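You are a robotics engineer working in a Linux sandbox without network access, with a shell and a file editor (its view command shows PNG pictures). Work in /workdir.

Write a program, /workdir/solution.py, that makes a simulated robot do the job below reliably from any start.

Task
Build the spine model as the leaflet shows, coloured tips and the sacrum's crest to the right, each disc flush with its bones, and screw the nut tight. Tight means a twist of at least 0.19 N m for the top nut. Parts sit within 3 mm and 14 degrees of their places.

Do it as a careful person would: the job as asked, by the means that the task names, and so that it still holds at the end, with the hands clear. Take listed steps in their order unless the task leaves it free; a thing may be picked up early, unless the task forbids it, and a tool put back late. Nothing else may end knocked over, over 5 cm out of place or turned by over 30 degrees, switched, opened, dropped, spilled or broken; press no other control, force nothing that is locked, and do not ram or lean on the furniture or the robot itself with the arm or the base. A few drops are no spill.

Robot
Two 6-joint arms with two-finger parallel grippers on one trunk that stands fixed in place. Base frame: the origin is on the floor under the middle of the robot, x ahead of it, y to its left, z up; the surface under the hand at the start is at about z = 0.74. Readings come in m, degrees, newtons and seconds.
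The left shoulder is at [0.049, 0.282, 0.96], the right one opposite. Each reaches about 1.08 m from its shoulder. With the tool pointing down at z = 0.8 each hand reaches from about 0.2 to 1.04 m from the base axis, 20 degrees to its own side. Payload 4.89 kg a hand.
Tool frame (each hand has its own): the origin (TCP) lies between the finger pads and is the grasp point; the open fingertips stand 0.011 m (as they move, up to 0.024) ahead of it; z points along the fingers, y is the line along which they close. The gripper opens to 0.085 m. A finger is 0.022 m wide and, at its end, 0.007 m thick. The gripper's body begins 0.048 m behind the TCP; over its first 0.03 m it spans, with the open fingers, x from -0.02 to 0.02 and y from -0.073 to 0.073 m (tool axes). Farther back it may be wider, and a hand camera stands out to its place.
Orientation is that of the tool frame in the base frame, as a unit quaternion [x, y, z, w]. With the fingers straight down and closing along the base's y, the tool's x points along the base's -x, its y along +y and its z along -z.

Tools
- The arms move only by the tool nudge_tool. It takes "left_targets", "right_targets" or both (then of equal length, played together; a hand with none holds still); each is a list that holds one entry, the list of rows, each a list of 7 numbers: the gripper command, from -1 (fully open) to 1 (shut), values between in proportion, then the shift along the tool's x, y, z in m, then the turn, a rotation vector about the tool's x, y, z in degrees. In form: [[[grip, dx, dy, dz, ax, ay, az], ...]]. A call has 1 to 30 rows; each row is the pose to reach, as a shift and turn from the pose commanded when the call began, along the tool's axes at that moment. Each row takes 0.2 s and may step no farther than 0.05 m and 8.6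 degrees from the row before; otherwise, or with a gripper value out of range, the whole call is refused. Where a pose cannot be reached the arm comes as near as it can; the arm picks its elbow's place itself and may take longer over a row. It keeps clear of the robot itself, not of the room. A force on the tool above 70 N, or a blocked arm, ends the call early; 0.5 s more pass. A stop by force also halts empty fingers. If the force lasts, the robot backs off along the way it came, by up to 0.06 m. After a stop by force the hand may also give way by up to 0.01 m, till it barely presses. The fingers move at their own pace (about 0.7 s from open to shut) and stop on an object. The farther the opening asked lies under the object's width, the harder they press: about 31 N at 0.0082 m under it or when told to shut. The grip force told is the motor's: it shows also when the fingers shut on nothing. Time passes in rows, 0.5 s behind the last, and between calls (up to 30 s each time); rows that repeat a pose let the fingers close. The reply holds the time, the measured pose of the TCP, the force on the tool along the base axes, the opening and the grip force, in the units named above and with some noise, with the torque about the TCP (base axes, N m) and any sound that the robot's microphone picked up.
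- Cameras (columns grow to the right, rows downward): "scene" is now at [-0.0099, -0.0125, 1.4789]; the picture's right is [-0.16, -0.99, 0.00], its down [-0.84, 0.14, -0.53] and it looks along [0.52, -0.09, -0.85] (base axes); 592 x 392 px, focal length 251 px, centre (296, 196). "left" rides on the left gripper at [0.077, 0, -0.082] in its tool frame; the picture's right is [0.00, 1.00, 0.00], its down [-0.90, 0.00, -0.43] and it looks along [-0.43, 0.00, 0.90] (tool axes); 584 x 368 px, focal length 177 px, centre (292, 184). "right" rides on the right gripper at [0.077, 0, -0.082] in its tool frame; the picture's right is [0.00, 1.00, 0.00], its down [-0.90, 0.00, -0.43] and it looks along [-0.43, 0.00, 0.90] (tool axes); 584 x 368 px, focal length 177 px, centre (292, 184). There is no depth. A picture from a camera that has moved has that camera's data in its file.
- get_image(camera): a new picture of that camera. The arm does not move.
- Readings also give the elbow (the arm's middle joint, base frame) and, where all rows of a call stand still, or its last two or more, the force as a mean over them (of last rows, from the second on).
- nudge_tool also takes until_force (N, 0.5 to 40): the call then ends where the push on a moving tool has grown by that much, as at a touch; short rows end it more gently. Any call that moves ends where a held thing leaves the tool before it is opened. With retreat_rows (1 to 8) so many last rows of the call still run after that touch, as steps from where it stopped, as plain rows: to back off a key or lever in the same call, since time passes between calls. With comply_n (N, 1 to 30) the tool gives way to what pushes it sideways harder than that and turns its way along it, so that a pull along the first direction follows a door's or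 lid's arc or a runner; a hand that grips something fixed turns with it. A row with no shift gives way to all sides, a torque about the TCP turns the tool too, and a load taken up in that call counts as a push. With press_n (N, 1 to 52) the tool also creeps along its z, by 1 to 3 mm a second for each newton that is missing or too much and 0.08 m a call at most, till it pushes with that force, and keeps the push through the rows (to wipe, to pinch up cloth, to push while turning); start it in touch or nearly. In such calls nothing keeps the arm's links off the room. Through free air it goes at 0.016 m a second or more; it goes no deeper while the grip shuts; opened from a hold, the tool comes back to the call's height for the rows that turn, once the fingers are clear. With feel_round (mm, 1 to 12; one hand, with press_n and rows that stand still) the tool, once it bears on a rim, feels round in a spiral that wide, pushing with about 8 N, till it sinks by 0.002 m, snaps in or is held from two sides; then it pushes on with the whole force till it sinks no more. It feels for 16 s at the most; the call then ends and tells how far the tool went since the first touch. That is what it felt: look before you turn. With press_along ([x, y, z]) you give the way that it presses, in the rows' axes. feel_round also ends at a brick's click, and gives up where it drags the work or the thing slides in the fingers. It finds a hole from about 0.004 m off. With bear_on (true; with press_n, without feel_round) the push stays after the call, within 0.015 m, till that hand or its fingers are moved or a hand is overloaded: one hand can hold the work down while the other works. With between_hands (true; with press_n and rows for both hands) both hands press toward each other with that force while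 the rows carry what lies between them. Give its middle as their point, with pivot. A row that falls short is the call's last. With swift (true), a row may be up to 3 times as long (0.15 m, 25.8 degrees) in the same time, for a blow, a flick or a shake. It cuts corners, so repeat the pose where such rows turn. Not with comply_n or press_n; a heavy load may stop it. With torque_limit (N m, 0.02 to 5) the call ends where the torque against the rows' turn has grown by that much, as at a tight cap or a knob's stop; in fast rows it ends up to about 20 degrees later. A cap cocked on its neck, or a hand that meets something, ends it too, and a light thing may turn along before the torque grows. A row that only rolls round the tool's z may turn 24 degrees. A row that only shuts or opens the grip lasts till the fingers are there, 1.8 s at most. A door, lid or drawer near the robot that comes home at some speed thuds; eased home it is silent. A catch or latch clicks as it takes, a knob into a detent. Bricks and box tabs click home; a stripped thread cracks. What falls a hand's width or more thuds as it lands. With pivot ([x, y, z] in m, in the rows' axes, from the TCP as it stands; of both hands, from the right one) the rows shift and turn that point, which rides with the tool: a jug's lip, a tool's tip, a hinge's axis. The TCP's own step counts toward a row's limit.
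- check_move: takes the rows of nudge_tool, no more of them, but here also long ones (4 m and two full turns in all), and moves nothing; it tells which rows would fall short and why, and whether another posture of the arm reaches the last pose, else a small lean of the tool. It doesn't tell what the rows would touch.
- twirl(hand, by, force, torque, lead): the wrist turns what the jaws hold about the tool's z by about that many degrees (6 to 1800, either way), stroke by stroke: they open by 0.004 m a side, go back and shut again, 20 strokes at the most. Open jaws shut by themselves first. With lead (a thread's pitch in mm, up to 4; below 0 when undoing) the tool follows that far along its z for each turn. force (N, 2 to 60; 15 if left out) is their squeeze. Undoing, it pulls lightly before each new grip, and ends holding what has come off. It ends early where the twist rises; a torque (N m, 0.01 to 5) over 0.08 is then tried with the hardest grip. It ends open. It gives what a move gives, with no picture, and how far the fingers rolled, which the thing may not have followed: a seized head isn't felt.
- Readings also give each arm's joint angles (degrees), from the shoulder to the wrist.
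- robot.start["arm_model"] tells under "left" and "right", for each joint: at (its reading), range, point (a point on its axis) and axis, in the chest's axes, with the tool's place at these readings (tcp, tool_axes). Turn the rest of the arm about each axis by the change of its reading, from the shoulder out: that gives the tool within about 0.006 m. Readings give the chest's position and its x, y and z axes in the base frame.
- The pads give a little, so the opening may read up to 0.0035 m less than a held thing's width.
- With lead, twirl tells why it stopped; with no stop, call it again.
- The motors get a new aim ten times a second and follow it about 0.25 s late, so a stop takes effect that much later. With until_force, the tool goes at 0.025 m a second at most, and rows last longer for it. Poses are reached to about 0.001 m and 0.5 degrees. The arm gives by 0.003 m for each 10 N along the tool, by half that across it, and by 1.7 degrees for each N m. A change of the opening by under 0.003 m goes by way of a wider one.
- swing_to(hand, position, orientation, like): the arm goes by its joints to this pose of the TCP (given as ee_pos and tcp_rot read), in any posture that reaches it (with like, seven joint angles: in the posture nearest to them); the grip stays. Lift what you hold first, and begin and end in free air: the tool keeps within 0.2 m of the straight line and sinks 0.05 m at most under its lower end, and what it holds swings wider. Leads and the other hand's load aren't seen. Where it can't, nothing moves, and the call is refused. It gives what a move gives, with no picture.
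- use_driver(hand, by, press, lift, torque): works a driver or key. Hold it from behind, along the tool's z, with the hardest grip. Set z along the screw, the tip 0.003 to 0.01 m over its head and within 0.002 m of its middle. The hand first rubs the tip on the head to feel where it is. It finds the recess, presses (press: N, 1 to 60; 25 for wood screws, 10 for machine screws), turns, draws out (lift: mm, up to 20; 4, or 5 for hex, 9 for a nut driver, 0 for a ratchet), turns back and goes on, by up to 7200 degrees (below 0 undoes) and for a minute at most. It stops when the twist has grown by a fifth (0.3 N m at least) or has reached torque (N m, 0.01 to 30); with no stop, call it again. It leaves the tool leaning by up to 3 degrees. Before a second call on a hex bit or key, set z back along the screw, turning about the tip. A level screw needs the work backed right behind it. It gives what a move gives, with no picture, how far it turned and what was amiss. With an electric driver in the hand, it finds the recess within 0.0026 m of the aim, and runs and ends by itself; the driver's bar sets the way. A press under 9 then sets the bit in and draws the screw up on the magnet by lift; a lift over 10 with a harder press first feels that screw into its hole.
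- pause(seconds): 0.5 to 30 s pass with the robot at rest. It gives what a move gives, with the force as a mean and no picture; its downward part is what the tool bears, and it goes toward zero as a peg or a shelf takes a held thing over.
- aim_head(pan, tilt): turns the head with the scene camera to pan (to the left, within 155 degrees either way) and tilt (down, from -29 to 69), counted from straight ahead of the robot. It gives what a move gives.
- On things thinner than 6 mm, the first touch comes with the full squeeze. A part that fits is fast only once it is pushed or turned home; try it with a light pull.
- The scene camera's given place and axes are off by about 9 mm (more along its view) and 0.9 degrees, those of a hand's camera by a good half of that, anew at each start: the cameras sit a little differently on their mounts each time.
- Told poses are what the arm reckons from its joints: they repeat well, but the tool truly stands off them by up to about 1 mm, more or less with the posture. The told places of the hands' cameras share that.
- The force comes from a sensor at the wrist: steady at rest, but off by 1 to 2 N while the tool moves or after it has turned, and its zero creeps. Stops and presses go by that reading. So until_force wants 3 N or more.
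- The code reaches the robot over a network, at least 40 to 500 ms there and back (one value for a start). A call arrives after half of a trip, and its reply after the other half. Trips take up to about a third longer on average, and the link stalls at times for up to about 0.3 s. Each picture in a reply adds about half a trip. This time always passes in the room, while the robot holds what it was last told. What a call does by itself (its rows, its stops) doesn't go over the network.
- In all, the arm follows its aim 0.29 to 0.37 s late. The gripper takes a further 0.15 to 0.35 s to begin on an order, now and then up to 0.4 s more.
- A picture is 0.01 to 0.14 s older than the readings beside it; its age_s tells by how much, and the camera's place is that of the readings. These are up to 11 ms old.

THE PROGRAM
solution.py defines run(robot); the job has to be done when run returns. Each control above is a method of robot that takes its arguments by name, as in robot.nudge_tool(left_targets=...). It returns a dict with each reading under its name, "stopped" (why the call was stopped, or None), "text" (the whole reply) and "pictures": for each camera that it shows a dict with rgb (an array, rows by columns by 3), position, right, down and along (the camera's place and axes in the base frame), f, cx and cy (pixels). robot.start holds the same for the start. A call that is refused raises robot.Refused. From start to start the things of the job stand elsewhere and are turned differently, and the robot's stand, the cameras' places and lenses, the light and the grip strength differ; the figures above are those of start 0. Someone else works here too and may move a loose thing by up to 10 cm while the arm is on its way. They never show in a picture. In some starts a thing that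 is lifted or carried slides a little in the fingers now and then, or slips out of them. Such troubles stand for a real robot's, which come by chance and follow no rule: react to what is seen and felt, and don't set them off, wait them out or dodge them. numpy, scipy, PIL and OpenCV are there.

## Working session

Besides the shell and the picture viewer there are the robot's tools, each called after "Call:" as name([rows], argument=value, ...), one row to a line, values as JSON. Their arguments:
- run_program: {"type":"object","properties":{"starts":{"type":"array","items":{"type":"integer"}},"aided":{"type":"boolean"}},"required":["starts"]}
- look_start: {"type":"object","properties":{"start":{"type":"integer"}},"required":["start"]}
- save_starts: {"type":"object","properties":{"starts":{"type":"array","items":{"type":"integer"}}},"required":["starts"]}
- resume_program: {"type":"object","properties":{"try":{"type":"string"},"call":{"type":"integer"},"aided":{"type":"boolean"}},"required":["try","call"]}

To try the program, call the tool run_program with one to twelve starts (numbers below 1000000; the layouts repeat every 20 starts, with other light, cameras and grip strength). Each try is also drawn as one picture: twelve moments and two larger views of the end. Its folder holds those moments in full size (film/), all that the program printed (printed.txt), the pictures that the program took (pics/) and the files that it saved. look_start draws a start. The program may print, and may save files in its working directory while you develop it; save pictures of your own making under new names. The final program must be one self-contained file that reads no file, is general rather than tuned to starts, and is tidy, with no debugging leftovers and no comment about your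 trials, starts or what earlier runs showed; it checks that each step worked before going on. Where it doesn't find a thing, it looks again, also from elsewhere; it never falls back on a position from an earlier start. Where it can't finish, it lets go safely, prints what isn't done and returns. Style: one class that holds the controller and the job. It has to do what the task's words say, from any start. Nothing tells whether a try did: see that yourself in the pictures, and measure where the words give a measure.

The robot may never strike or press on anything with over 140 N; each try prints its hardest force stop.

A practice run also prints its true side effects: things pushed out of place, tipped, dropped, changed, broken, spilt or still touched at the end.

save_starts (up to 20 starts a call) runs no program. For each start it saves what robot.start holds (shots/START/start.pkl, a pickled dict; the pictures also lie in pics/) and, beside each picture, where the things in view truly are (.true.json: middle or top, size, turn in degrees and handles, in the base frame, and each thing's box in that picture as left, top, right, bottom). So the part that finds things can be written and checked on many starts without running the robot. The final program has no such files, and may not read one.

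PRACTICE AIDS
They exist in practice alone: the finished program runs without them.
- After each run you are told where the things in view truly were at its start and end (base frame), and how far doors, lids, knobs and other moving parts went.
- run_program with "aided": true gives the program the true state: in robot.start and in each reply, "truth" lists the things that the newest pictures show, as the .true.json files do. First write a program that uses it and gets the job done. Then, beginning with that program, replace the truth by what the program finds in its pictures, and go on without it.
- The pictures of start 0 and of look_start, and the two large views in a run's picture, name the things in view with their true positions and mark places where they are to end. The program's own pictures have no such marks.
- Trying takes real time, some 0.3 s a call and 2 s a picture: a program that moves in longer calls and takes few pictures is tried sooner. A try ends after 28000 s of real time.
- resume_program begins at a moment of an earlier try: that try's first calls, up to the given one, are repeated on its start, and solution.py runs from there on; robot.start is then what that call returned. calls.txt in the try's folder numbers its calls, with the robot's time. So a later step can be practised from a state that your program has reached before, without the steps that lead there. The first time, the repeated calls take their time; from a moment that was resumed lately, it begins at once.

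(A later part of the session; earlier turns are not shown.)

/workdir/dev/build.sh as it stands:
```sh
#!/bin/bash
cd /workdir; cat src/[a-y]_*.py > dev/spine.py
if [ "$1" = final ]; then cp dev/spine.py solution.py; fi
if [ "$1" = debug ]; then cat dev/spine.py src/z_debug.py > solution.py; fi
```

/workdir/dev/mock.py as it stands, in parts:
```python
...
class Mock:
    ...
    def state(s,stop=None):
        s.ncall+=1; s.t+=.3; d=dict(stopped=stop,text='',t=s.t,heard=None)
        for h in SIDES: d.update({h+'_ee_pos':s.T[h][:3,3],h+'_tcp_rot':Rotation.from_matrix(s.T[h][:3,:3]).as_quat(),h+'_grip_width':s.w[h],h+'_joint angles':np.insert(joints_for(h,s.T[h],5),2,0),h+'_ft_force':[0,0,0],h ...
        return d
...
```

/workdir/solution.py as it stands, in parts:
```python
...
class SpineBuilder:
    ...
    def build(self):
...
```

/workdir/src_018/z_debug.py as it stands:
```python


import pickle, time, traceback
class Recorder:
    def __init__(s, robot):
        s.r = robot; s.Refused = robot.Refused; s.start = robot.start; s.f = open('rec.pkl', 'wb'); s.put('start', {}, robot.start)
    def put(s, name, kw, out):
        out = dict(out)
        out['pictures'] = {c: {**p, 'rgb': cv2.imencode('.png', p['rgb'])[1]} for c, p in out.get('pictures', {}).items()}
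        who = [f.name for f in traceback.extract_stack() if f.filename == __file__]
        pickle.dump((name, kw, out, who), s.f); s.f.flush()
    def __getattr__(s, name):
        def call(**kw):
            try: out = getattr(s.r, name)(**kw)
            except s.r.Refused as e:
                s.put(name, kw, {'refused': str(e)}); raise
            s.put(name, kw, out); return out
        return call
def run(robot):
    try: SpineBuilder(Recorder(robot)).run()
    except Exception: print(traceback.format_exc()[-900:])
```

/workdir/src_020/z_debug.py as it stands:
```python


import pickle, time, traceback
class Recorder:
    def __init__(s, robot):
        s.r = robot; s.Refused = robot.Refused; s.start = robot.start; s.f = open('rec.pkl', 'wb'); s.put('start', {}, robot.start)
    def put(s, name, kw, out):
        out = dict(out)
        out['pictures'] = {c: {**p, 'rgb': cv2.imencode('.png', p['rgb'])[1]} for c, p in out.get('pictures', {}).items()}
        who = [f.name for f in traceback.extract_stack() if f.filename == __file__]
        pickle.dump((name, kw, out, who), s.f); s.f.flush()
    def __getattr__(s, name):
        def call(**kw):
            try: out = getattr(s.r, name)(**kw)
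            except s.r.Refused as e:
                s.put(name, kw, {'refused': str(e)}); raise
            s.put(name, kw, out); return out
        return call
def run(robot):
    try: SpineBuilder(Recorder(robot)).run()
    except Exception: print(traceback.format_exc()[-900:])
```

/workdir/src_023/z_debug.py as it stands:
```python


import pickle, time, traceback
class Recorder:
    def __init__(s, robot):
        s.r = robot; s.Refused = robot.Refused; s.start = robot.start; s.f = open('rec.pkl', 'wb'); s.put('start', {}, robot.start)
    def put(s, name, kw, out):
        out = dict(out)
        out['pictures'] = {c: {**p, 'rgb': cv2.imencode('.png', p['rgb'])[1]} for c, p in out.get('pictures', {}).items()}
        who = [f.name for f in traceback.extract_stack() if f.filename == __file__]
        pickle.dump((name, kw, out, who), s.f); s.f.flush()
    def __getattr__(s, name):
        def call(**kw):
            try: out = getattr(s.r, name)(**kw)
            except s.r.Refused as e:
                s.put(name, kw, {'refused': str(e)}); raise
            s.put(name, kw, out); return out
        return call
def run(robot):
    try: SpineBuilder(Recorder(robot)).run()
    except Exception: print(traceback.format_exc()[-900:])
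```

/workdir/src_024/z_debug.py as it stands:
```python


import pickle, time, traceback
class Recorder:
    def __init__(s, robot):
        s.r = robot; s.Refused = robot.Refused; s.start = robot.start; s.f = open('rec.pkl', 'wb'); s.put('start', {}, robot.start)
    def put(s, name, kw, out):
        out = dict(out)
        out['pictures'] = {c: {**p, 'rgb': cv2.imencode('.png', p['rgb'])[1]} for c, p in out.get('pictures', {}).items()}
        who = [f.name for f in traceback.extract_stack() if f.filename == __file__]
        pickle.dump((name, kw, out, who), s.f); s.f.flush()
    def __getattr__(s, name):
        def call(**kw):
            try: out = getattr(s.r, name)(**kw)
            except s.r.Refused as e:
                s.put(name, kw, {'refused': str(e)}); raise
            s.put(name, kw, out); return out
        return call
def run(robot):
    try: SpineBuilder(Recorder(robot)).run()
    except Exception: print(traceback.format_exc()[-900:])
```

Call:
run_program(starts=[201,202,203,204,205,206,207,208,209,212,213,216])

```text
start 201: the program ran to its end; ended at 1146 s after 651 calls; force stops 0; side effects: none; picture: runs/029_start201/film.png
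truly, at the start (base frame, m): model sacrum middle [0.755, 0.11, 0.779], turned 135.0 degrees; spinal disc middle [0.495, 0.085, 0.754], turned 1.0 degrees; red-tipped vertebra middle [0.526, -0.351, 0.764], turned 1.0 degrees; spinal disc middle [0.665, -0.21, 0.754], turned -100.0 degrees; orange-tipped vertebra middle [0.764, -0.057, 0.764], turned 2.0 degrees; spinal disc middle [0.597, -0.214, 0.754], turned -179.0 degrees; yellow-tipped vertebra middle [0.75, -0.308, 0.764], turned -90.0 degrees; spinal disc middle [0.621, 0.062, 0.754], turned -74.0 degrees; green-tipped vertebra middle [0.633, 0.203, 0.764], turned 150.0 degrees; spinal disc middle [0.82, 0.218, 0.75], turned -142.0 degrees; blue-tipped vertebra middle [0.638, -0.363, 0.764], turned -167.0 degrees; top nut middle [0.743, -0.191, 0.756], turned -154.0 degrees; rod stand middle [0.615, -0.075, 0.884], turned -90.0 degrees; spine kit board middle [0.635, -0.075, 0.75], turned -90.0 degrees; kneading disc middle [0.52, -0.475, 0.751], turned -90.0 degrees
truly, at the end (base frame, m): model sacrum middle [0.615, -0.072, 0.797], turned -90.0 degrees; spinal disc middle [0.615, -0.063, 0.903], turned -90.0 degrees; red-tipped vertebra middle [0.615, -0.085, 0.852], turned -91.0 degrees; spinal disc middle [0.615, -0.063, 0.867], turned -90.0 degrees; orange-tipped vertebra middle [0.615, -0.082, 0.888], turned -90.0 degrees; spinal disc middle [0.615, -0.063, 0.939], turned 91.0 degrees; yellow-tipped vertebra middle [0.615, -0.081, 0.924], turned -90.0 degrees; spinal disc middle [0.615, -0.063, 0.832], turned -90.0 degrees; green-tipped vertebra middle [0.615, -0.083, 0.96], turned -90.0 degrees; spinal disc middle [0.615, -0.063, 0.975], turned 90.0 degrees; blue-tipped vertebra middle [0.615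, -0.087, 0.996], turned -91.0 degrees; top nut middle [0.615, -0.063, 1.014], turned 164.0 degrees; massage knob middle [0.491, -0.69, 0.753], turned 90.0 degrees; massage knob middle [0.491, -0.63, 0.753], turned 90.0 degrees; massage knob middle [0.491, -0.57, 0.753], turned 90.0 degrees; machine housing middle [0.611, -0.66, 0.765], turned -90.0 degrees
The spine model is built and its nut is tight.

start 202: the program ran to its end; ended at 1165 s after 622 calls; force stops 0; side effects: none; picture: runs/029_start202/film.png
truly, at the start (base frame, m): model sacrum middle [0.651, 0.06, 0.779], turned -44.0 degrees; spinal disc middle [0.395, 0.182, 0.754], turned -45.0 degrees; red-tipped vertebra middle [0.399, -0.245, 0.764], turned 7.0 degrees; spinal disc middle [0.565, -0.11, 0.754], turned -100.0 degrees; orange-tipped vertebra middle [0.589, 0.296, 0.764], turned 116.0 degrees; spinal disc middle [0.497, -0.11, 0.754], turned 140.0 degrees; yellow-tipped vertebra middle [0.66, -0.158, 0.764], turned 14.0 degrees; spinal disc middle [0.534, 0.153, 0.754], turned 12.0 degrees; green-tipped vertebra middle [0.391, 0.293, 0.764], turned -166.0 degrees; spinal disc middle [0.696, 0.242, 0.754], turned -44.0 degrees; blue-tipped vertebra middle [0.54, -0.214, 0.764], turned -90.0 degrees; top nut middle [0.648, -0.061, 0.756], turned -36.0 degrees; kneading disc middle [0.538, -0.375, 0.751], turned -90.0 degrees; idler gear middle [0.645, -0.36, 0.75], turned -90.0 degrees; kneading disc middle [0.42, -0.375, 0.751], turned -90.0 degrees; drive gear middle [0.65, -0.45, 0.761], turned -90.0 degrees
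truly, at the end (base frame, m): model sacrum middle [0.515, 0.028, 0.797], turned -90.0 degrees; spinal disc middle [0.515, 0.037, 0.904], turned 90.0 degrees; red-tipped vertebra middle [0.515, 0.015, 0.852], turned -90.0 degrees; orange-tipped vertebra middle [0.515, 0.018, 0.888], turned -90.0 degrees; spinal disc middle [0.515, 0.037, 0.94], turned 91.0 degrees; yellow-tipped vertebra middle [0.515, 0.019, 0.924], turned -90.0 degrees; spinal disc middle [0.515, 0.037, 0.975], turned 88.0 degrees; green-tipped vertebra middle [0.515, 0.017, 0.96], turned -91.0 degrees; blue-tipped vertebra middle [0.515, 0.013, 0.996], turned -91.0 degrees; top nut middle [0.515, 0.037, 1.014], turned 35.0 degrees; massage knob middle [0.391, -0.59, 0.753], turned 90.0 degrees; machine housing middle [0.511, -0.56, 0.765], turned -90.0 degrees; massage knob middle [0.391, -0.53, 0.753], turned 90.0 degrees
The spine model is built and its nut is tight.

start 203: the program ran to its end; ended at 1178 s after 632 calls; force stops 0; side effects: none; picture: runs/029_start203/film.png
truly, at the start (base frame, m): model sacrum middle [0.604, 0.082, 0.779], turned -136.0 degrees; spinal disc middle [0.386, 0.125, 0.754], turned -107.0 degrees; red-tipped vertebra middle [0.342, -0.308, 0.764], turned 65.0 degrees; spinal disc middle [0.515, -0.16, 0.754], turned -100.0 degrees; orange-tipped vertebra middle [0.477, 0.251, 0.764], turned -85.0 degrees; spinal disc middle [0.412, -0.139, 0.754], turned 81.0 degrees; yellow-tipped vertebra middle [0.608, -0.266, 0.764], turned -24.0 degrees; spinal disc middle [0.465, 0.1, 0.754], turned -60.0 degrees; green-tipped vertebra middle [0.343, 0.245, 0.764], turned 25.0 degrees; spinal disc middle [0.663, 0.256, 0.751], turned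 -45.0 degrees; blue-tipped vertebra middle [0.49, -0.264, 0.764], turned -90.0 degrees; top nut middle [0.63, -0.106, 0.756], turned -163.0 degrees; rod stand middle [0.465, -0.025, 0.884], turned -90.0 degrees; spine leaflet middle [0.817, -0.065, 0.873], turned -80.0 degrees; idler gear middle [0.595, -0.41, 0.75], turned -90.0 degrees; spine kit board middle [0.485, -0.025, 0.75], turned -90.0 degrees
truly, at the end (base frame, m): model sacrum middle [0.465, -0.021, 0.797], turned -90.0 degrees; red-tipped vertebra middle [0.465, -0.035, 0.852], turned -89.0 degrees; orange-tipped vertebra middle [0.465, -0.032, 0.888], turned -90.0 degrees; spinal disc middle [0.466, -0.013, 0.975], turned -90.0 degrees; yellow-tipped vertebra middle [0.465, -0.031, 0.924], turned -90.0 degrees; spinal disc middle [0.465, -0.013, 0.904], turned 90.0 degrees; green-tipped vertebra middle [0.465, -0.033, 0.96], turned -91.0 degrees; spinal disc middle [0.465, -0.013, 0.939], turned 90.0 degrees; blue-tipped vertebra middle [0.466, -0.037, 0.996], turned -90.0 degrees; top nut middle [0.465, -0.013, 1.014], turned 73.0 degrees; machine housing middle [0.461, -0.61, 0.765], turned -90.0 degrees; massage knob middle [0.341, -0.64, 0.753], turned 90.0 degrees; drive gear middle [0.6, -0.68, 0.761], turned -90.0 degrees; massage knob middle [0.341, -0.58, 0.753], turned 90.0 degrees; gear motor middle [0.59, -0.59, 0.76], turned -90.0 degrees
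The spine model is built and its nut is tight.

start 204: the program ran to its end; ended at 1204 s after 636 calls; force stops 0; side effects: none; picture: runs/029_start204/film.png
truly, at the start (base frame, m): model sacrum middle [0.685, 0.073, 0.779], turned -166.0 degrees; spinal disc middle [0.391, 0.133, 0.754], turned -151.0 degrees; red-tipped vertebra middle [0.399, -0.235, 0.764], turned -64.0 degrees; spinal disc middle [0.555, -0.194, 0.754], turned 128.0 degrees; orange-tipped vertebra middle [0.612, 0.288, 0.764], turned -10.0 degrees; spinal disc middle [0.465, -0.11, 0.754], turned -80.0 degrees; yellow-tipped vertebra middle [0.668, -0.26, 0.764], turned 154.0 degrees; spinal disc middle [0.533, 0.15, 0.754], turned -64.0 degrees; green-tipped vertebra middle [0.417, 0.281, 0.764], turned -176.0 degrees; spinal disc middle [0.709, 0.26, 0.752], turned 178.0 degrees; blue-tipped vertebra middle [0.383, -0.054, 0.764], turned -89.0 degrees; top nut middle [0.609, -0.02, 0.756], turned -133.0 degrees; idler gear middle [0.645, -0.36, 0.75], turned -90.0 degrees; kneading disc middle [0.538, -0.375, 0.751], turned -90.0 degrees; rod stand middle [0.515, 0.025, 0.884], turned -90.0 degrees; drive gear middle [0.65, -0.45, 0.761], turned -90.0 degrees
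truly, at the end (base frame, m): model sacrum middle [0.515, 0.029, 0.797], turned -90.0 degrees; spinal disc middle [0.515, 0.037, 0.939], turned -90.0 degrees; red-tipped vertebra middle [0.515, 0.016, 0.852], turned -90.0 degrees; orange-tipped vertebra middle [0.515, 0.019, 0.888], turned -89.0 degrees; yellow-tipped vertebra middle [0.515, 0.019, 0.924], turned -90.0 degrees; green-tipped vertebra middle [0.515, 0.017, 0.96], turned -90.0 degrees; spinal disc middle [0.515, 0.037, 0.975], turned -91.0 degrees; blue-tipped vertebra middle [0.515, 0.013, 0.996], turned -91.0 degrees; top nut middle [0.515, 0.037, 1.014], turned -66.0 degrees; massage knob middle [0.391, -0.59, 0.753], turned 90.0 degrees; machine housing middle [0.511, -0.56, 0.765], turned -90.0 degrees; massage knob middle [0.391, -0.53, 0.753], turned 90.0 degrees
The spine model is built and its nut is tight.

start 205: the program ran to its end; ended at 1313 s after 756 calls; force stops 0; side effects: none; picture: runs/029_start205/film.png
truly, at the start (base frame, m): model sacrum middle [0.612, 0.048, 0.779], turned -88.0 degrees; spinal disc middle [0.309, -0.031, 0.752], turned 56.0 degrees; red-tipped vertebra middle [0.33, -0.143, 0.764], turned -180.0 degrees; spinal disc middle [0.515, -0.21, 0.754], turned -100.0 degrees; orange-tipped vertebra middle [0.496, 0.162, 0.764], turned 174.0 degrees; spinal disc middle [0.438, -0.202, 0.754], turned 49.0 degrees; yellow-tipped vertebra middle [0.615, -0.204, 0.764], turned 99.0 degrees; spinal disc middle [0.465, 0.05, 0.754], turned -60.0 degrees; green-tipped vertebra middle [0.37, 0.16, 0.764], turned -90.0 degrees; spinal disc middle [0.632, 0.111, 0.754], turned 83.0 degrees; blue-tipped vertebra middle [0.573, -0.337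, 0.764], turned 44.0 degrees; top nut middle [0.653, -0.119, 0.756], turned 145.0 degrees; idler gear middle [0.595, -0.46, 0.75], turned -90.0 degrees; rod stand middle [0.465, -0.075, 0.884], turned -90.0 degrees; drive gear middle [0.6, -0.55, 0.761], turned -90.0 degrees; spine kit board middle [0.485, -0.075, 0.75], turned -90.0 degrees
truly, at the end (base frame, m): model sacrum middle [0.466, -0.067, 0.797], turned -91.0 degrees; spinal disc middle [0.466, -0.059, 0.939], turned 89.0 degrees; red-tipped vertebra middle [0.466, -0.081, 0.852], turned -91.0 degrees; orange-tipped vertebra middle [0.466, -0.078, 0.888], turned -91.0 degrees; spinal disc middle [0.465, -0.059, 0.832], turned 91.0 degrees; yellow-tipped vertebra middle [0.466, -0.077, 0.924], turned -91.0 degrees; spinal disc middle [0.466, -0.059, 0.904], turned -91.0 degrees; green-tipped vertebra middle [0.464, -0.079, 0.96], turned -95.0 degrees; spinal disc middle [0.466, -0.059, 0.975], turned -93.0 degrees; blue-tipped vertebra middle [0.466, -0.083, 0.996], turned -90.0 degrees; top nut middle [0.466, -0.059, 1.014], turned -34.0 degrees; machine housing middle [0.461, -0.66, 0.765], turned -90.0 degrees; massage knob middle [0.341, -0.69, 0.753], turned 90.0 degrees; massage knob middle [0.341, -0.63, 0.753], turned 90.0 degrees; drive gear middle [0.6, -0.73, 0.761], turned -90.0 degrees; gear motor middle [0.59, -0.64, 0.76], turned -90.0 degrees
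Trying again: the sacrum does not go on the rod's square part.
Trying again: the sacrum has left the fingers.
Trying again: the red disc has left the fingers.
The spine model is built and its nut is tight.

start 206: the program ran to its end; ended at 1141 s after 592 calls; force stops 0; side effects: none; picture: runs/029_start206/film.png
truly, at the start (base frame, m): model sacrum middle [0.767, -0.003, 0.779], turned -122.0 degrees; spinal disc middle [0.517, 0.035, 0.754], turned 12.0 degrees; red-tipped vertebra middle [0.528, -0.299, 0.764], turned -90.0 degrees; spinal disc middle [0.675, -0.142, 0.754], turned 26.0 degrees; orange-tipped vertebra middle [0.616, 0.196, 0.764], turned -67.0 degrees; spinal disc middle [0.565, -0.16, 0.754], turned -80.0 degrees; yellow-tipped vertebra middle [0.75, -0.258, 0.764], turned -90.0 degrees; spinal disc middle [0.591, 0.089, 0.754], turned -9.0 degrees; green-tipped vertebra middle [0.48, 0.211, 0.764], turned 150.0 degrees; spinal disc middle [0.744, 0.194, 0.754], turned -89.0 degrees; blue-tipped vertebra middle [0.64, -0.264, 0.764], turned -90.0 degrees; top nut middle [0.732, -0.126, 0.756], turned 69.0 degrees; kneading disc middle [0.638, -0.425, 0.751], turned -90.0 degrees; kneading disc middle [0.52, -0.425, 0.751], turned -90.0 degrees; idler gear middle [0.745, -0.41, 0.75], turned -90.0 degrees; drive gear middle [0.75, -0.5, 0.761], turned -90.0 degrees
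truly, at the end (base frame, m): model sacrum middle [0.615, -0.021, 0.797], turned -90.0 degrees; spinal disc middle [0.615, -0.012, 0.94], turned 90.0 degrees; red-tipped vertebra middle [0.615, -0.034, 0.852], turned -90.0 degrees; spinal disc middle [0.615, -0.012, 0.868], turned -90.0 degrees; orange-tipped vertebra middle [0.615, -0.032, 0.888], turned -90.0 degrees; spinal disc middle [0.615, -0.012, 0.832], turned 89.0 degrees; yellow-tipped vertebra middle [0.615, -0.03, 0.924], turned -90.0 degrees; spinal disc middle [0.615, -0.013, 0.904], turned 91.0 degrees; green-tipped vertebra middle [0.615, -0.033, 0.96], turned -90.0 degrees; spinal disc middle [0.615, -0.013, 0.975], turned 92.0 degrees; blue-tipped vertebra middle [0.615, -0.036, 0.996], turned -90.0 degrees; top nut middle [0.615, -0.013, 1.014], turned 63.0 degrees; massage knob middle [0.491, -0.64, 0.753], turned 90.0 degrees; massage knob middle [0.491, -0.58, 0.753], turned 90.0 degrees; machine housing middle [0.611, -0.61, 0.765], turned -90.0 degrees; massage knob middle [0.491, -0.52, 0.753], turned 90.0 degrees
The spine model is built and its nut is tight.

start 207: the program ran to its end; ended at 1102 s after 618 calls; force stops 0; side effects: none; picture: runs/029_start207/film.png
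truly, at the start (base frame, m): model sacrum middle [0.635, 0.107, 0.779], turned -90.0 degrees; spinal disc middle [0.39, 0.114, 0.754], turned -78.0 degrees; red-tipped vertebra middle [0.415, -0.281, 0.764], turned 38.0 degrees; spinal disc middle [0.549, -0.145, 0.754], turned 178.0 degrees; orange-tipped vertebra middle [0.552, 0.19, 0.764], turned 86.0 degrees; spinal disc middle [0.465, -0.16, 0.754], turned -80.0 degrees; yellow-tipped vertebra middle [0.671, -0.302, 0.764], turned -79.0 degrees; spinal disc middle [0.5, 0.098, 0.754], turned 123.0 degrees; green-tipped vertebra middle [0.406, 0.229, 0.764], turned 87.0 degrees; spinal disc middle [0.635, 0.292, 0.75], turned -71.0 degrees; blue-tipped vertebra middle [0.54, -0.264, 0.764], turned -90.0 degrees; top nut middle [0.623, -0.098, 0.756], turned 112.0 degrees; idler gear middle [0.645, -0.41, 0.75], turned -90.0 degrees; kneading disc middle [0.538, -0.425, 0.751], turned -90.0 degrees; kneading disc middle [0.42, -0.425, 0.751], turned -90.0 degrees; spine leaflet middle [0.875, 0.056, 0.873], turned -104.0 degrees
truly, at the end (base frame, m): model sacrum middle [0.514, -0.021, 0.797], turned -90.0 degrees; red-tipped vertebra middle [0.514, -0.035, 0.852], turned -90.0 degrees; spinal disc middle [0.514, -0.013, 0.868], turned 90.0 degrees; orange-tipped vertebra middle [0.515, -0.031, 0.888], turned -91.0 degrees; spinal disc middle [0.515, -0.013, 0.939], turned -91.0 degrees; yellow-tipped vertebra middle [0.514, -0.031, 0.924], turned -91.0 degrees; spinal disc middle [0.515, -0.013, 0.904], turned -91.0 degrees; green-tipped vertebra middle [0.515, -0.033, 0.96], turned -91.0 degrees; spinal disc middle [0.515, -0.013, 0.975], turned 89.0 degrees; blue-tipped vertebra middle [0.515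, -0.036, 0.996], turned -90.0 degrees; top nut middle [0.515, -0.013, 1.014], turned 58.0 degrees; massage knob middle [0.391, -0.64, 0.753], turned 90.0 degrees; machine housing middle [0.511, -0.61, 0.765], turned -90.0 degrees; massage knob middle [0.391, -0.58, 0.753], turned 90.0 degrees; massage knob middle [0.391, -0.52, 0.753], turned 90.0 degrees
The spine model is built and its nut is tight.

start 208: the program ran to its end; ended at 1459 s after 696 calls; force stops 0; side effects: none; picture: runs/029_start208/film.png
truly, at the start (base frame, m): model sacrum middle [0.585, 0.157, 0.779], turned -90.0 degrees; spinal disc middle [0.338, 0.125, 0.754], turned -76.0 degrees; red-tipped vertebra middle [0.358, -0.219, 0.764], turned -143.0 degrees; spinal disc middle [0.49, -0.109, 0.754], turned 129.0 degrees; orange-tipped vertebra middle [0.517, 0.327, 0.762], turned -87.0 degrees; spinal disc middle [0.415, -0.11, 0.754], turned -80.0 degrees; yellow-tipped vertebra middle [0.632, -0.238, 0.764], turned 179.0 degrees; spinal disc middle [0.446, 0.173, 0.754], turned 59.0 degrees; green-tipped vertebra middle [0.353, 0.242, 0.764], turned 78.0 degrees; spinal disc middle [0.625, 0.307, 0.754], turned 70.0 degrees; blue-tipped vertebra middle [0.517, -0.195, 0.764], turned 169.0 degrees; top nut middle [0.647, -0.086, 0.756], turned 109.0 degrees; idler gear middle [0.595, -0.36, 0.75], turned -90.0 degrees; kneading disc middle [0.488, -0.375, 0.751], turned -90.0 degrees; drive gear middle [0.6, -0.45, 0.761], turned -90.0 degrees; spine leaflet middle [0.789, 0.05, 0.873], turned -93.0 degrees
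truly, at the end (base frame, m): model sacrum middle [0.465, 0.028, 0.797], turned -91.0 degrees; red-tipped vertebra middle [0.465, 0.015, 0.852], turned -91.0 degrees; orange-tipped vertebra middle [0.465, 0.018, 0.888], turned -90.0 degrees; spinal disc middle [0.465, 0.037, 0.939], turned -89.0 degrees; yellow-tipped vertebra middle [0.465, 0.019, 0.924], turned -91.0 degrees; spinal disc middle [0.465, 0.037, 0.904], turned -91.0 degrees; green-tipped vertebra middle [0.464, 0.017, 0.96], turned -92.0 degrees; spinal disc middle [0.465, 0.037, 0.975], turned -91.0 degrees; blue-tipped vertebra middle [0.464, 0.013, 0.996], turned -92.0 degrees; top nut middle [0.465, 0.037, 1.014], turned -14.0 degrees; machine housing middle [0.461, -0.56, 0.765], turned -90.0 degrees; massage knob middle [0.341, -0.59, 0.753], turned 90.0 degrees; drive gear middle [0.6, -0.63, 0.761], turned -90.0 degrees
Trying again: the yellow vertebra has shifted in the fingers.
The spine model is built and its nut is tight.

start 209: the program ran to its end; ended at 1224 s after 717 calls; force stops 0; side effects: none; picture: runs/029_start209/film.png
truly, at the start (base frame, m): model sacrum middle [0.612, 0.014, 0.779], turned 100.0 degrees; spinal disc middle [0.349, -0.048, 0.754], turned 48.0 degrees; red-tipped vertebra middle [0.362, -0.38, 0.764], turned 102.0 degrees; spinal disc middle [0.484, -0.265, 0.754], turned 151.0 degrees; orange-tipped vertebra middle [0.497, 0.177, 0.764], turned 25.0 degrees; spinal disc middle [0.415, -0.26, 0.754], turned -80.0 degrees; yellow-tipped vertebra middle [0.6, -0.358, 0.764], turned -90.0 degrees; spinal disc middle [0.465, 0.0, 0.754], turned -60.0 degrees; green-tipped vertebra middle [0.345, 0.17, 0.767], turned -117.0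 degrees; spinal disc middle [0.597, 0.19, 0.75], turned -73.0 degrees; blue-tipped vertebra middle [0.49, -0.364, 0.764], turned -90.0 degrees; top nut middle [0.584, -0.211, 0.756], turned 46.0 degrees; kneading disc middle [0.488, -0.525, 0.751], turned -90.0 degrees; idler gear middle [0.595, -0.51, 0.75], turned -90.0 degrees; kneading disc middle [0.37, -0.525, 0.751], turned -90.0 degrees; drive gear middle [0.6, -0.6, 0.761], turned -90.0 degrees
truly, at the end (base frame, m): model sacrum middle [0.465, -0.121, 0.797], turned -90.0 degrees; spinal disc middle [0.465, -0.113, 0.832], turned -89.0 degrees; red-tipped vertebra middle [0.465, -0.134, 0.852], turned -90.0 degrees; spinal disc middle [0.465, -0.113, 0.868], turned -90.0 degrees; orange-tipped vertebra middle [0.465, -0.131, 0.888], turned -90.0 degrees; spinal disc middle [0.465, -0.113, 0.939], turned -92.0 degrees; yellow-tipped vertebra middle [0.465, -0.13, 0.924], turned -91.0 degrees; spinal disc middle [0.465, -0.112, 0.904], turned 90.0 degrees; green-tipped vertebra middle [0.465, -0.132, 0.96], turned -90.0 degrees; spinal disc middle [0.465, -0.112, 0.975], turned 89.0 degrees; blue-tipped vertebra middle [0.465, -0.136, 0.996], turned -90.0 degrees; top nut middle [0.465, -0.113, 1.014], turned -96.0 degrees; machine housing middle [0.461, -0.71, 0.765], turned -90.0 degrees; massage knob middle [0.341, -0.74, 0.753], turned 90.0 degrees; massage knob middle [0.341, -0.68, 0.753], turned 90.0 degrees; gear motor middle [0.59, -0.69, 0.76], turned -90.0 degrees
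Trying again: the fingers have not shut to the teal disc's width.
The spine model is built and its nut is tight.

start 212: the program ran to its end; ended at 1175 s after 651 calls; force stops 0; side effects: none; picture: runs/029_start212/film.png
truly, at the start (base frame, m): model sacrum middle [0.662, -0.011, 0.779], turned -146.0 degrees; spinal disc middle [0.414, -0.058, 0.754], turned -143.0 degrees; red-tipped vertebra middle [0.381, -0.393, 0.764], turned -63.0 degrees; spinal disc middle [0.583, -0.249, 0.754], turned 87.0 degrees; orange-tipped vertebra middle [0.541, 0.172, 0.762], turned -98.0 degrees; spinal disc middle [0.481, -0.255, 0.754], turned -84.0 degrees; yellow-tipped vertebra middle [0.664, -0.352, 0.764], turned 56.0 degrees; spinal disc middle [0.542, 0.029, 0.754], turned -83.0 degrees; green-tipped vertebra middle [0.405, 0.153, 0.764], turned -72.0 degrees; spinal disc middle [0.686, 0.17, 0.754], turned 93.0 degrees; blue-tipped vertebra middle [0.53, -0.373, 0.764], turned -43.0 degrees; top nut middle [0.641, -0.151, 0.756], turned -103.0 degrees; idler gear middle [0.645, -0.51, 0.75], turned -90.0 degrees; kneading disc middle [0.538, -0.525, 0.751], turned -90.0 degrees; drive gear middle [0.65, -0.6, 0.761], turned -90.0 degrees; kneading disc middle [0.42, -0.525, 0.751], turned -90.0 degrees
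truly, at the end (base frame, m): model sacrum middle [0.515, -0.121, 0.797], turned -90.0 degrees; spinal disc middle [0.515, -0.113, 0.903], turned -90.0 degrees; red-tipped vertebra middle [0.515, -0.134, 0.852], turned -90.0 degrees; spinal disc middle [0.515, -0.113, 0.867], turned -90.0 degrees; orange-tipped vertebra middle [0.515, -0.132, 0.888], turned -90.0 degrees; spinal disc middle [0.515, -0.113, 0.975], turned -90.0 degrees; yellow-tipped vertebra middle [0.515, -0.131, 0.924], turned -90.0 degrees; spinal disc middle [0.515, -0.113, 0.939], turned -89.0 degrees; green-tipped vertebra middle [0.515, -0.132, 0.96], turned -90.0 degrees; spinal disc middle [0.515, -0.112, 0.832], turned 90.0 degrees; blue-tipped vertebra middle [0.515, -0.137, 0.996], turned -91.0 degrees; top nut middle [0.515, -0.113, 1.014], turned 61.0 degrees; machine housing middle [0.511, -0.71, 0.765], turned -90.0 degrees; massage knob middle [0.391, -0.74, 0.753], turned 90.0 degrees; massage knob middle [0.391, -0.68, 0.753], turned 90.0 degrees; massage knob middle [0.391, -0.62, 0.753], turned 90.0 degrees
Trying again: the top nut lies differently from what was planned for.
The spine model is built and its nut is tight.

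start 213: the program ran to its end; ended at 1342 s after 661 calls; force stops 0; side effects: none; picture: runs/029_start213/film.png
truly, at the start (base frame, m): model sacrum middle [0.588, 0.035, 0.779], turned 82.0 degrees; spinal disc middle [0.394, 0.047, 0.754], turned -66.0 degrees; red-tipped vertebra middle [0.379, -0.348, 0.764], turned -87.0 degrees; spinal disc middle [0.51, -0.252, 0.754], turned -124.0 degrees; orange-tipped vertebra middle [0.485, 0.161, 0.764], turned -90.0 degrees; spinal disc middle [0.418, -0.225, 0.754], turned -44.0 degrees; yellow-tipped vertebra middle [0.585, -0.355, 0.764], turned -87.0 degrees; spinal disc middle [0.484, 0.073, 0.754], turned -90.0 degrees; green-tipped vertebra middle [0.367, 0.207, 0.764], turned 147.0 degrees; spinal disc middle [0.583, 0.139, 0.754], turned -7.0 degrees; blue-tipped vertebra middle [0.327, -0.18, 0.764], turned -169.0 degrees; top nut middle [0.579, -0.109, 0.756], turned 3.0 degrees; idler gear middle [0.595, -0.46, 0.75], turned -90.0 degrees; kneading disc middle [0.488, -0.475, 0.751], turned -90.0 degrees; rod stand middle [0.465, -0.075, 0.884], turned -90.0 degrees; spine leaflet middle [0.793, -0.147, 0.873], turned -84.0 degrees
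truly, at the end (base frame, m): model sacrum middle [0.465, -0.071, 0.797], turned -90.0 degrees; red-tipped vertebra middle [0.465, -0.084, 0.852], turned -90.0 degrees; orange-tipped vertebra middle [0.465, -0.081, 0.888], turned -91.0 degrees; spinal disc middle [0.465, -0.062, 0.975], turned 89.0 degrees; yellow-tipped vertebra middle [0.465, -0.08, 0.924], turned -90.0 degrees; green-tipped vertebra middle [0.465, -0.082, 0.96], turned -91.0 degrees; spinal disc middle [0.465, -0.062, 0.939], turned 89.0 degrees; blue-tipped vertebra middle [0.465, -0.086, 0.996], turned -91.0 degrees; top nut middle [0.465, -0.062, 1.014], turned -56.0 degrees; machine housing middle [0.461, -0.66, 0.765], turned -90.0 degrees; massage knob middle [0.341, -0.69, 0.753], turned 90.0 degrees; massage knob middle [0.341, -0.63, 0.753], turned 90.0 degrees; drive gear middle [0.6, -0.73, 0.761], turned -90.0 degrees; gear motor middle [0.59, -0.64, 0.76], turned -90.0 degrees; massage knob middle [0.341, -0.57, 0.753], turned 90.0 degrees
The spine model is built and its nut is tight.

start 216: the program ran to its end; ended at 1499 s after 756 calls; force stops 0; side effects: none; picture: runs/029_start216/film.png
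truly, at the start (base frame, m): model sacrum middle [0.668, 0.102, 0.779], turned -13.0 degrees; spinal disc middle [0.458, 0.069, 0.754], turned -174.0 degrees; red-tipped vertebra middle [0.431, -0.054, 0.764], turned -9.0 degrees; spinal disc middle [0.624, -0.163, 0.754], turned 76.0 degrees; orange-tipped vertebra middle [0.608, 0.231, 0.764], turned 179.0 degrees; spinal disc middle [0.505, -0.232, 0.754], turned 90.0 degrees; yellow-tipped vertebra middle [0.713, -0.235, 0.764], turned -176.0 degrees; spinal disc middle [0.575, 0.116, 0.754], turned -51.0 degrees; green-tipped vertebra middle [0.492, 0.225, 0.764], turned 79.0 degrees; spinal disc middle [0.745, 0.151, 0.754], turned 73.0 degrees; blue-tipped vertebra middle [0.59, -0.264, 0.764], turned -90.0 degrees; top nut middle [0.73, -0.087, 0.756], turned -13.0 degrees; idler gear middle [0.695, -0.41, 0.75], turned -90.0 degrees; drive gear middle [0.7, -0.5, 0.761], turned -90.0 degrees; kneading disc middle [0.588, -0.425, 0.751], turned -90.0 degrees; machine leaflet middle [0.869, -0.61, 0.873], turned -90.0 degrees
truly, at the end (base frame, m): model sacrum middle [0.565, -0.021, 0.797], turned -90.0 degrees; spinal disc middle [0.565, -0.013, 0.832], turned -90.0 degrees; red-tipped vertebra middle [0.566, -0.034, 0.852], turned -90.0 degrees; orange-tipped vertebra middle [0.565, -0.032, 0.888], turned -90.0 degrees; spinal disc middle [0.566, -0.013, 0.975], turned 87.0 degrees; yellow-tipped vertebra middle [0.566, -0.03, 0.924], turned -90.0 degrees; green-tipped vertebra middle [0.565, -0.033, 0.96], turned -91.0 degrees; spinal disc middle [0.566, -0.013, 0.939], turned -90.0 degrees; blue-tipped vertebra middle [0.565, -0.036, 0.996], turned -91.0 degrees; top nut middle [0.565, -0.013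, 1.014], turned 87.0 degrees; massage knob middle [0.441, -0.64, 0.753], turned 90.0 degrees; massage knob middle [0.441, -0.58, 0.753], turned 90.0 degrees; machine housing middle [0.561, -0.61, 0.765], turned -90.0 degrees; massage knob middle [0.441, -0.52, 0.753], turned 90.0 degrees
Trying again: the yellow vertebra has shifted in the fingers.
Trying again: the teal disc has shifted in the fingers.
Trying again: the teal disc has left the fingers.
The spine model is built and its nut is tight.
```

View /workdir/runs/029_start205/film.png

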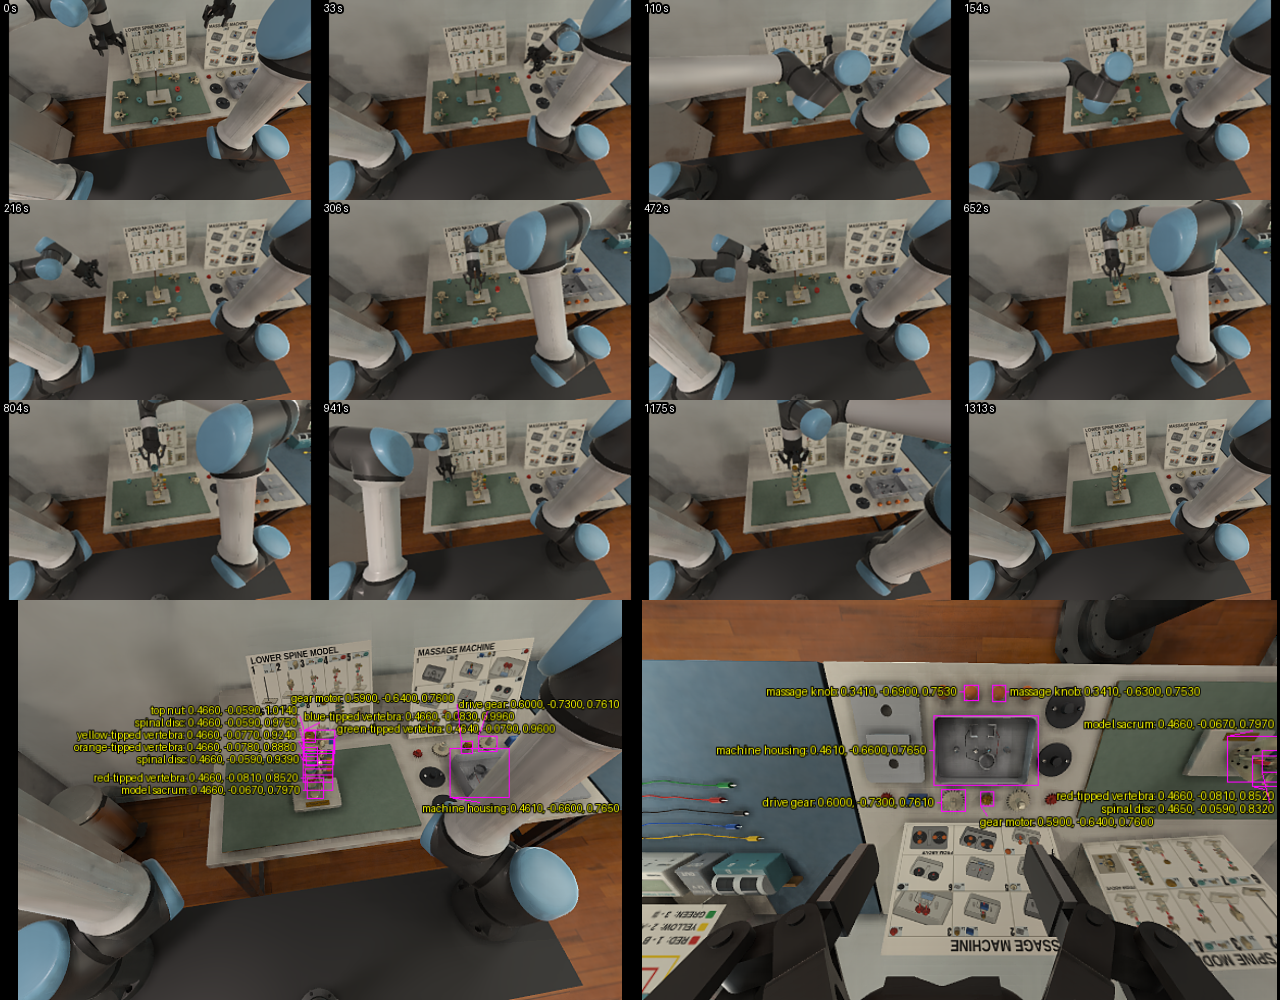

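```bash
cd /workdir; cp -r src src_029; cp solution.py dev/final_029.py; ls runs/029_start205 runs/029_start205/film; sed -n 75,150p runs/029_start205/calls.txt | tr '\n' ';'; for d in runs/029_*; do echo; echo -n $d $(grep -c twirl $d/calls.txt); done; ls runs/029_start205/pics | head -60 | tr '\n' ' '
```

```text
runs/029_start205:
calls.txt
film
film.png
pics
printed.txt
solution.py

runs/029_start205/film:
00_0s.png
01_33s.png
02_110s.png
03_154s.png
04_216s.png
05_306s.png
06_472s.png
07_652s.png
08_804s.png
09_941s.png
10_1175s.png
11_1313s.png
75 117.5 s pause;76 117.6 s get_image;77 120.2 s nudge_tool;78 123.0 s nudge_tool;79 125.3 s nudge_tool;80 126.5 s nudge_tool;81 127.9 s nudge_tool;82 129.1 s pause;83 129.2 s get_image;84 129.6 s check_move;85 131.8 s nudge_tool;86 132.9 s pause;87 133.0 s get_image;88 135.2 s nudge_tool;89 137.0 s nudge_tool;90 140.4 s nudge_tool;91 142.0 s nudge_tool;92 144.4 s nudge_tool;93 146.2 s nudge_tool;94 148.1 s nudge_tool;95 150.1 s nudge_tool;96 151.9 s nudge_tool;97 154.0 s nudge_tool;98 156.1 s nudge_tool;99 157.6 s nudge_tool;100 159.7 s nudge_tool;101 161.9 s nudge_tool;102 164.0 s nudge_tool;103 165.3 s nudge_tool;104 167.4 s nudge_tool;105 168.7 s nudge_tool;106 170.9 s nudge_tool;107 172.2 s nudge_tool;108 173.5 s nudge_tool;109 174.9 s nudge_tool;110 177.1 s nudge_tool;111 178.4 s nudge_tool;112 179.5 s nudge_tool;113 182.1 s nudge_tool;114 184.3 s nudge_tool;115 186.6 s nudge_tool;116 188.2 s nudge_tool;117 189.2 s nudge_tool;118 189.4 s check_move;119 194.2 s nudge_tool;120 196.6 s nudge_tool;121 197.7 s pause;122 197.9 s get_image;123 198.1 s check_move;124 200.1 s nudge_tool;125 201.2 s pause;126 201.3 s get_image;127 201.5 s check_move;128 204.9 s nudge_tool;129 206.0 s pause;130 206.2 s get_image;131 206.4 s check_move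;132 210.0 s nudge_tool;133 211.1 s pause;134 211.2 s get_image;135 211.5 s check_move;136 214.9 s nudge_tool;137 216.0 s pause;138 216.1 s get_image;139 216.3 s check_move;140 218.3 s nudge_tool;141 219.4 s pause;142 219.6 s get_image;143 219.8 s check_move;144 224.0 s nudge_tool;145 224.2 s check_move;146 227.5 s nudge_tool;147 228.6 s pause;148 228.7 s get_image;149 229.0 s check_move;150 231.0 s nudge_tool;
runs/029_start201 3
runs/029_start202 3
runs/029_start203 3
runs/029_start204 3
runs/029_start205 3
runs/029_start206 3
runs/029_start207 4
runs/029_start208 6
runs/029_start209 3
runs/029_start212 4
runs/029_start213 3
runs/029_start216 3000_left.json 000_left.png 000_right.json 000_right.png 000_scene.json 000_scene.png 008_scene.json 008_scene.png 014_right.json 014_right.png 018_right.json 018_right.png 023_right.json 023_right.png 028_right.json 028_right.png 033_right.json 033_right.png 037_right.json 037_right.png 044_left.json 044_left.png 049_left.json 049_left.png 054_left.json 054_left.png 059_left.json 059_left.png 063_left.json 063_left.png 068_left.json 068_left.png 076_left.json 076_left.png 081_left.json 081_left.png 085_left.json 085_left.png 090_left.json 090_left.png 098_left.json 098_left.png 103_left.json 103_left.png 145_left.json 145_left.png 149_left.json 149_left.png 154_left.json 154_left.png 158_left.json 158_left.png 163_left.json 163_left.png 167_left.json 167_left.png 174_right.json 174_right.png 178_right.json 178_right.png 
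```

```bash
cd /workdir; cat > dev/x_sac.py <<'EOF'


class X(SpineBuilder):
    def advance(s):
        if s.stack: raise LookupError('ENOUGH')
        super().advance()
    def feel_past(s,h,*a,**k):
        t=s.state['t']; r=super().feel_past(h,*a,**k); print('feel',h,r,'%.0f'%(s.state['t']-t),'w%.0f'%(s.width*1000),end='; '); return r
    def run(s):
        try: s.build()
        except LookupError as e: print(e)
def run(robot):
    try: X(Recorder(robot)).run()
    except Exception: print(traceback.format_exc()[-900:])
EOF
dev/build.sh debug; cat dev/x_sac.py >> solution.py
```

```text
(no output)
```

Call:
run_program(starts=[205], aided=true)

```text
start 205: the program ran to its end; ended at 154 s after 101 calls; force stops 0; side effects: none; picture: runs/030_start205/film.png
truly, at the start (base frame, m): model sacrum middle [0.612, 0.048, 0.779], turned -88.0 degrees; spinal disc middle [0.309, -0.031, 0.752], turned 56.0 degrees; red-tipped vertebra middle [0.33, -0.143, 0.764], turned -180.0 degrees; spinal disc middle [0.515, -0.21, 0.754], turned -100.0 degrees; orange-tipped vertebra middle [0.496, 0.162, 0.764], turned 174.0 degrees; spinal disc middle [0.438, -0.202, 0.754], turned 49.0 degrees; yellow-tipped vertebra middle [0.615, -0.204, 0.764], turned 99.0 degrees; spinal disc middle [0.465, 0.05, 0.754], turned -60.0 degrees; green-tipped vertebra middle [0.37, 0.16, 0.764], turned -90.0 degrees; spinal disc middle [0.632, 0.111, 0.754], turned 83.0 degrees; blue-tipped vertebra middle [0.573, -0.337, 0.764], turned 44.0 degrees; top nut middle [0.653, -0.119, 0.756], turned 145.0 degrees; idler gear middle [0.595, -0.46, 0.75], turned -90.0 degrees; rod stand middle [0.465, -0.075, 0.884], turned -90.0 degrees; drive gear middle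 [0.6, -0.55, 0.761], turned -90.0 degrees; spine kit board middle [0.485, -0.075, 0.75], turned -90.0 degrees
truly, at the end (base frame, m): model sacrum middle [0.465, -0.071, 0.797], turned -90.0 degrees; spinal disc middle [0.308, -0.031, 0.752], turned 56.0 degrees; red-tipped vertebra middle [0.33, -0.143, 0.764], turned -180.0 degrees; spinal disc middle [0.515, -0.21, 0.754], turned -100.0 degrees; orange-tipped vertebra middle [0.496, 0.162, 0.764], turned 174.0 degrees; spinal disc middle [0.438, -0.202, 0.754], turned 49.0 degrees; yellow-tipped vertebra middle [0.615, -0.204, 0.764], turned 99.0 degrees; spinal disc middle [0.465, 0.05, 0.754], turned -60.0 degrees; green-tipped vertebra middle [0.37, 0.16, 0.764], turned -90.0 degrees; spinal disc middle [0.632, 0.111, 0.754], turned 83.0 degrees; blue-tipped vertebra middle [0.573, -0.337, 0.764], turned 44.0 degrees; top nut middle [0.653, -0.119, 0.756], turned 145.0 degrees; rod stand middle [0.465, -0.075, 0.884], turned -90.0 degrees; spine kit board middle [0.485, -0.075, 0.75], turned -90.0 degrees; machine housing middle [0.461, -0.66, 0.765], turned -90.0 degrees; massage knob middle [0.341, -0.69, 0.753], turned 90.0 degrees
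feel 0.27 True 3 w48; feel 0.252 True 3 w48; ENOUGH
```

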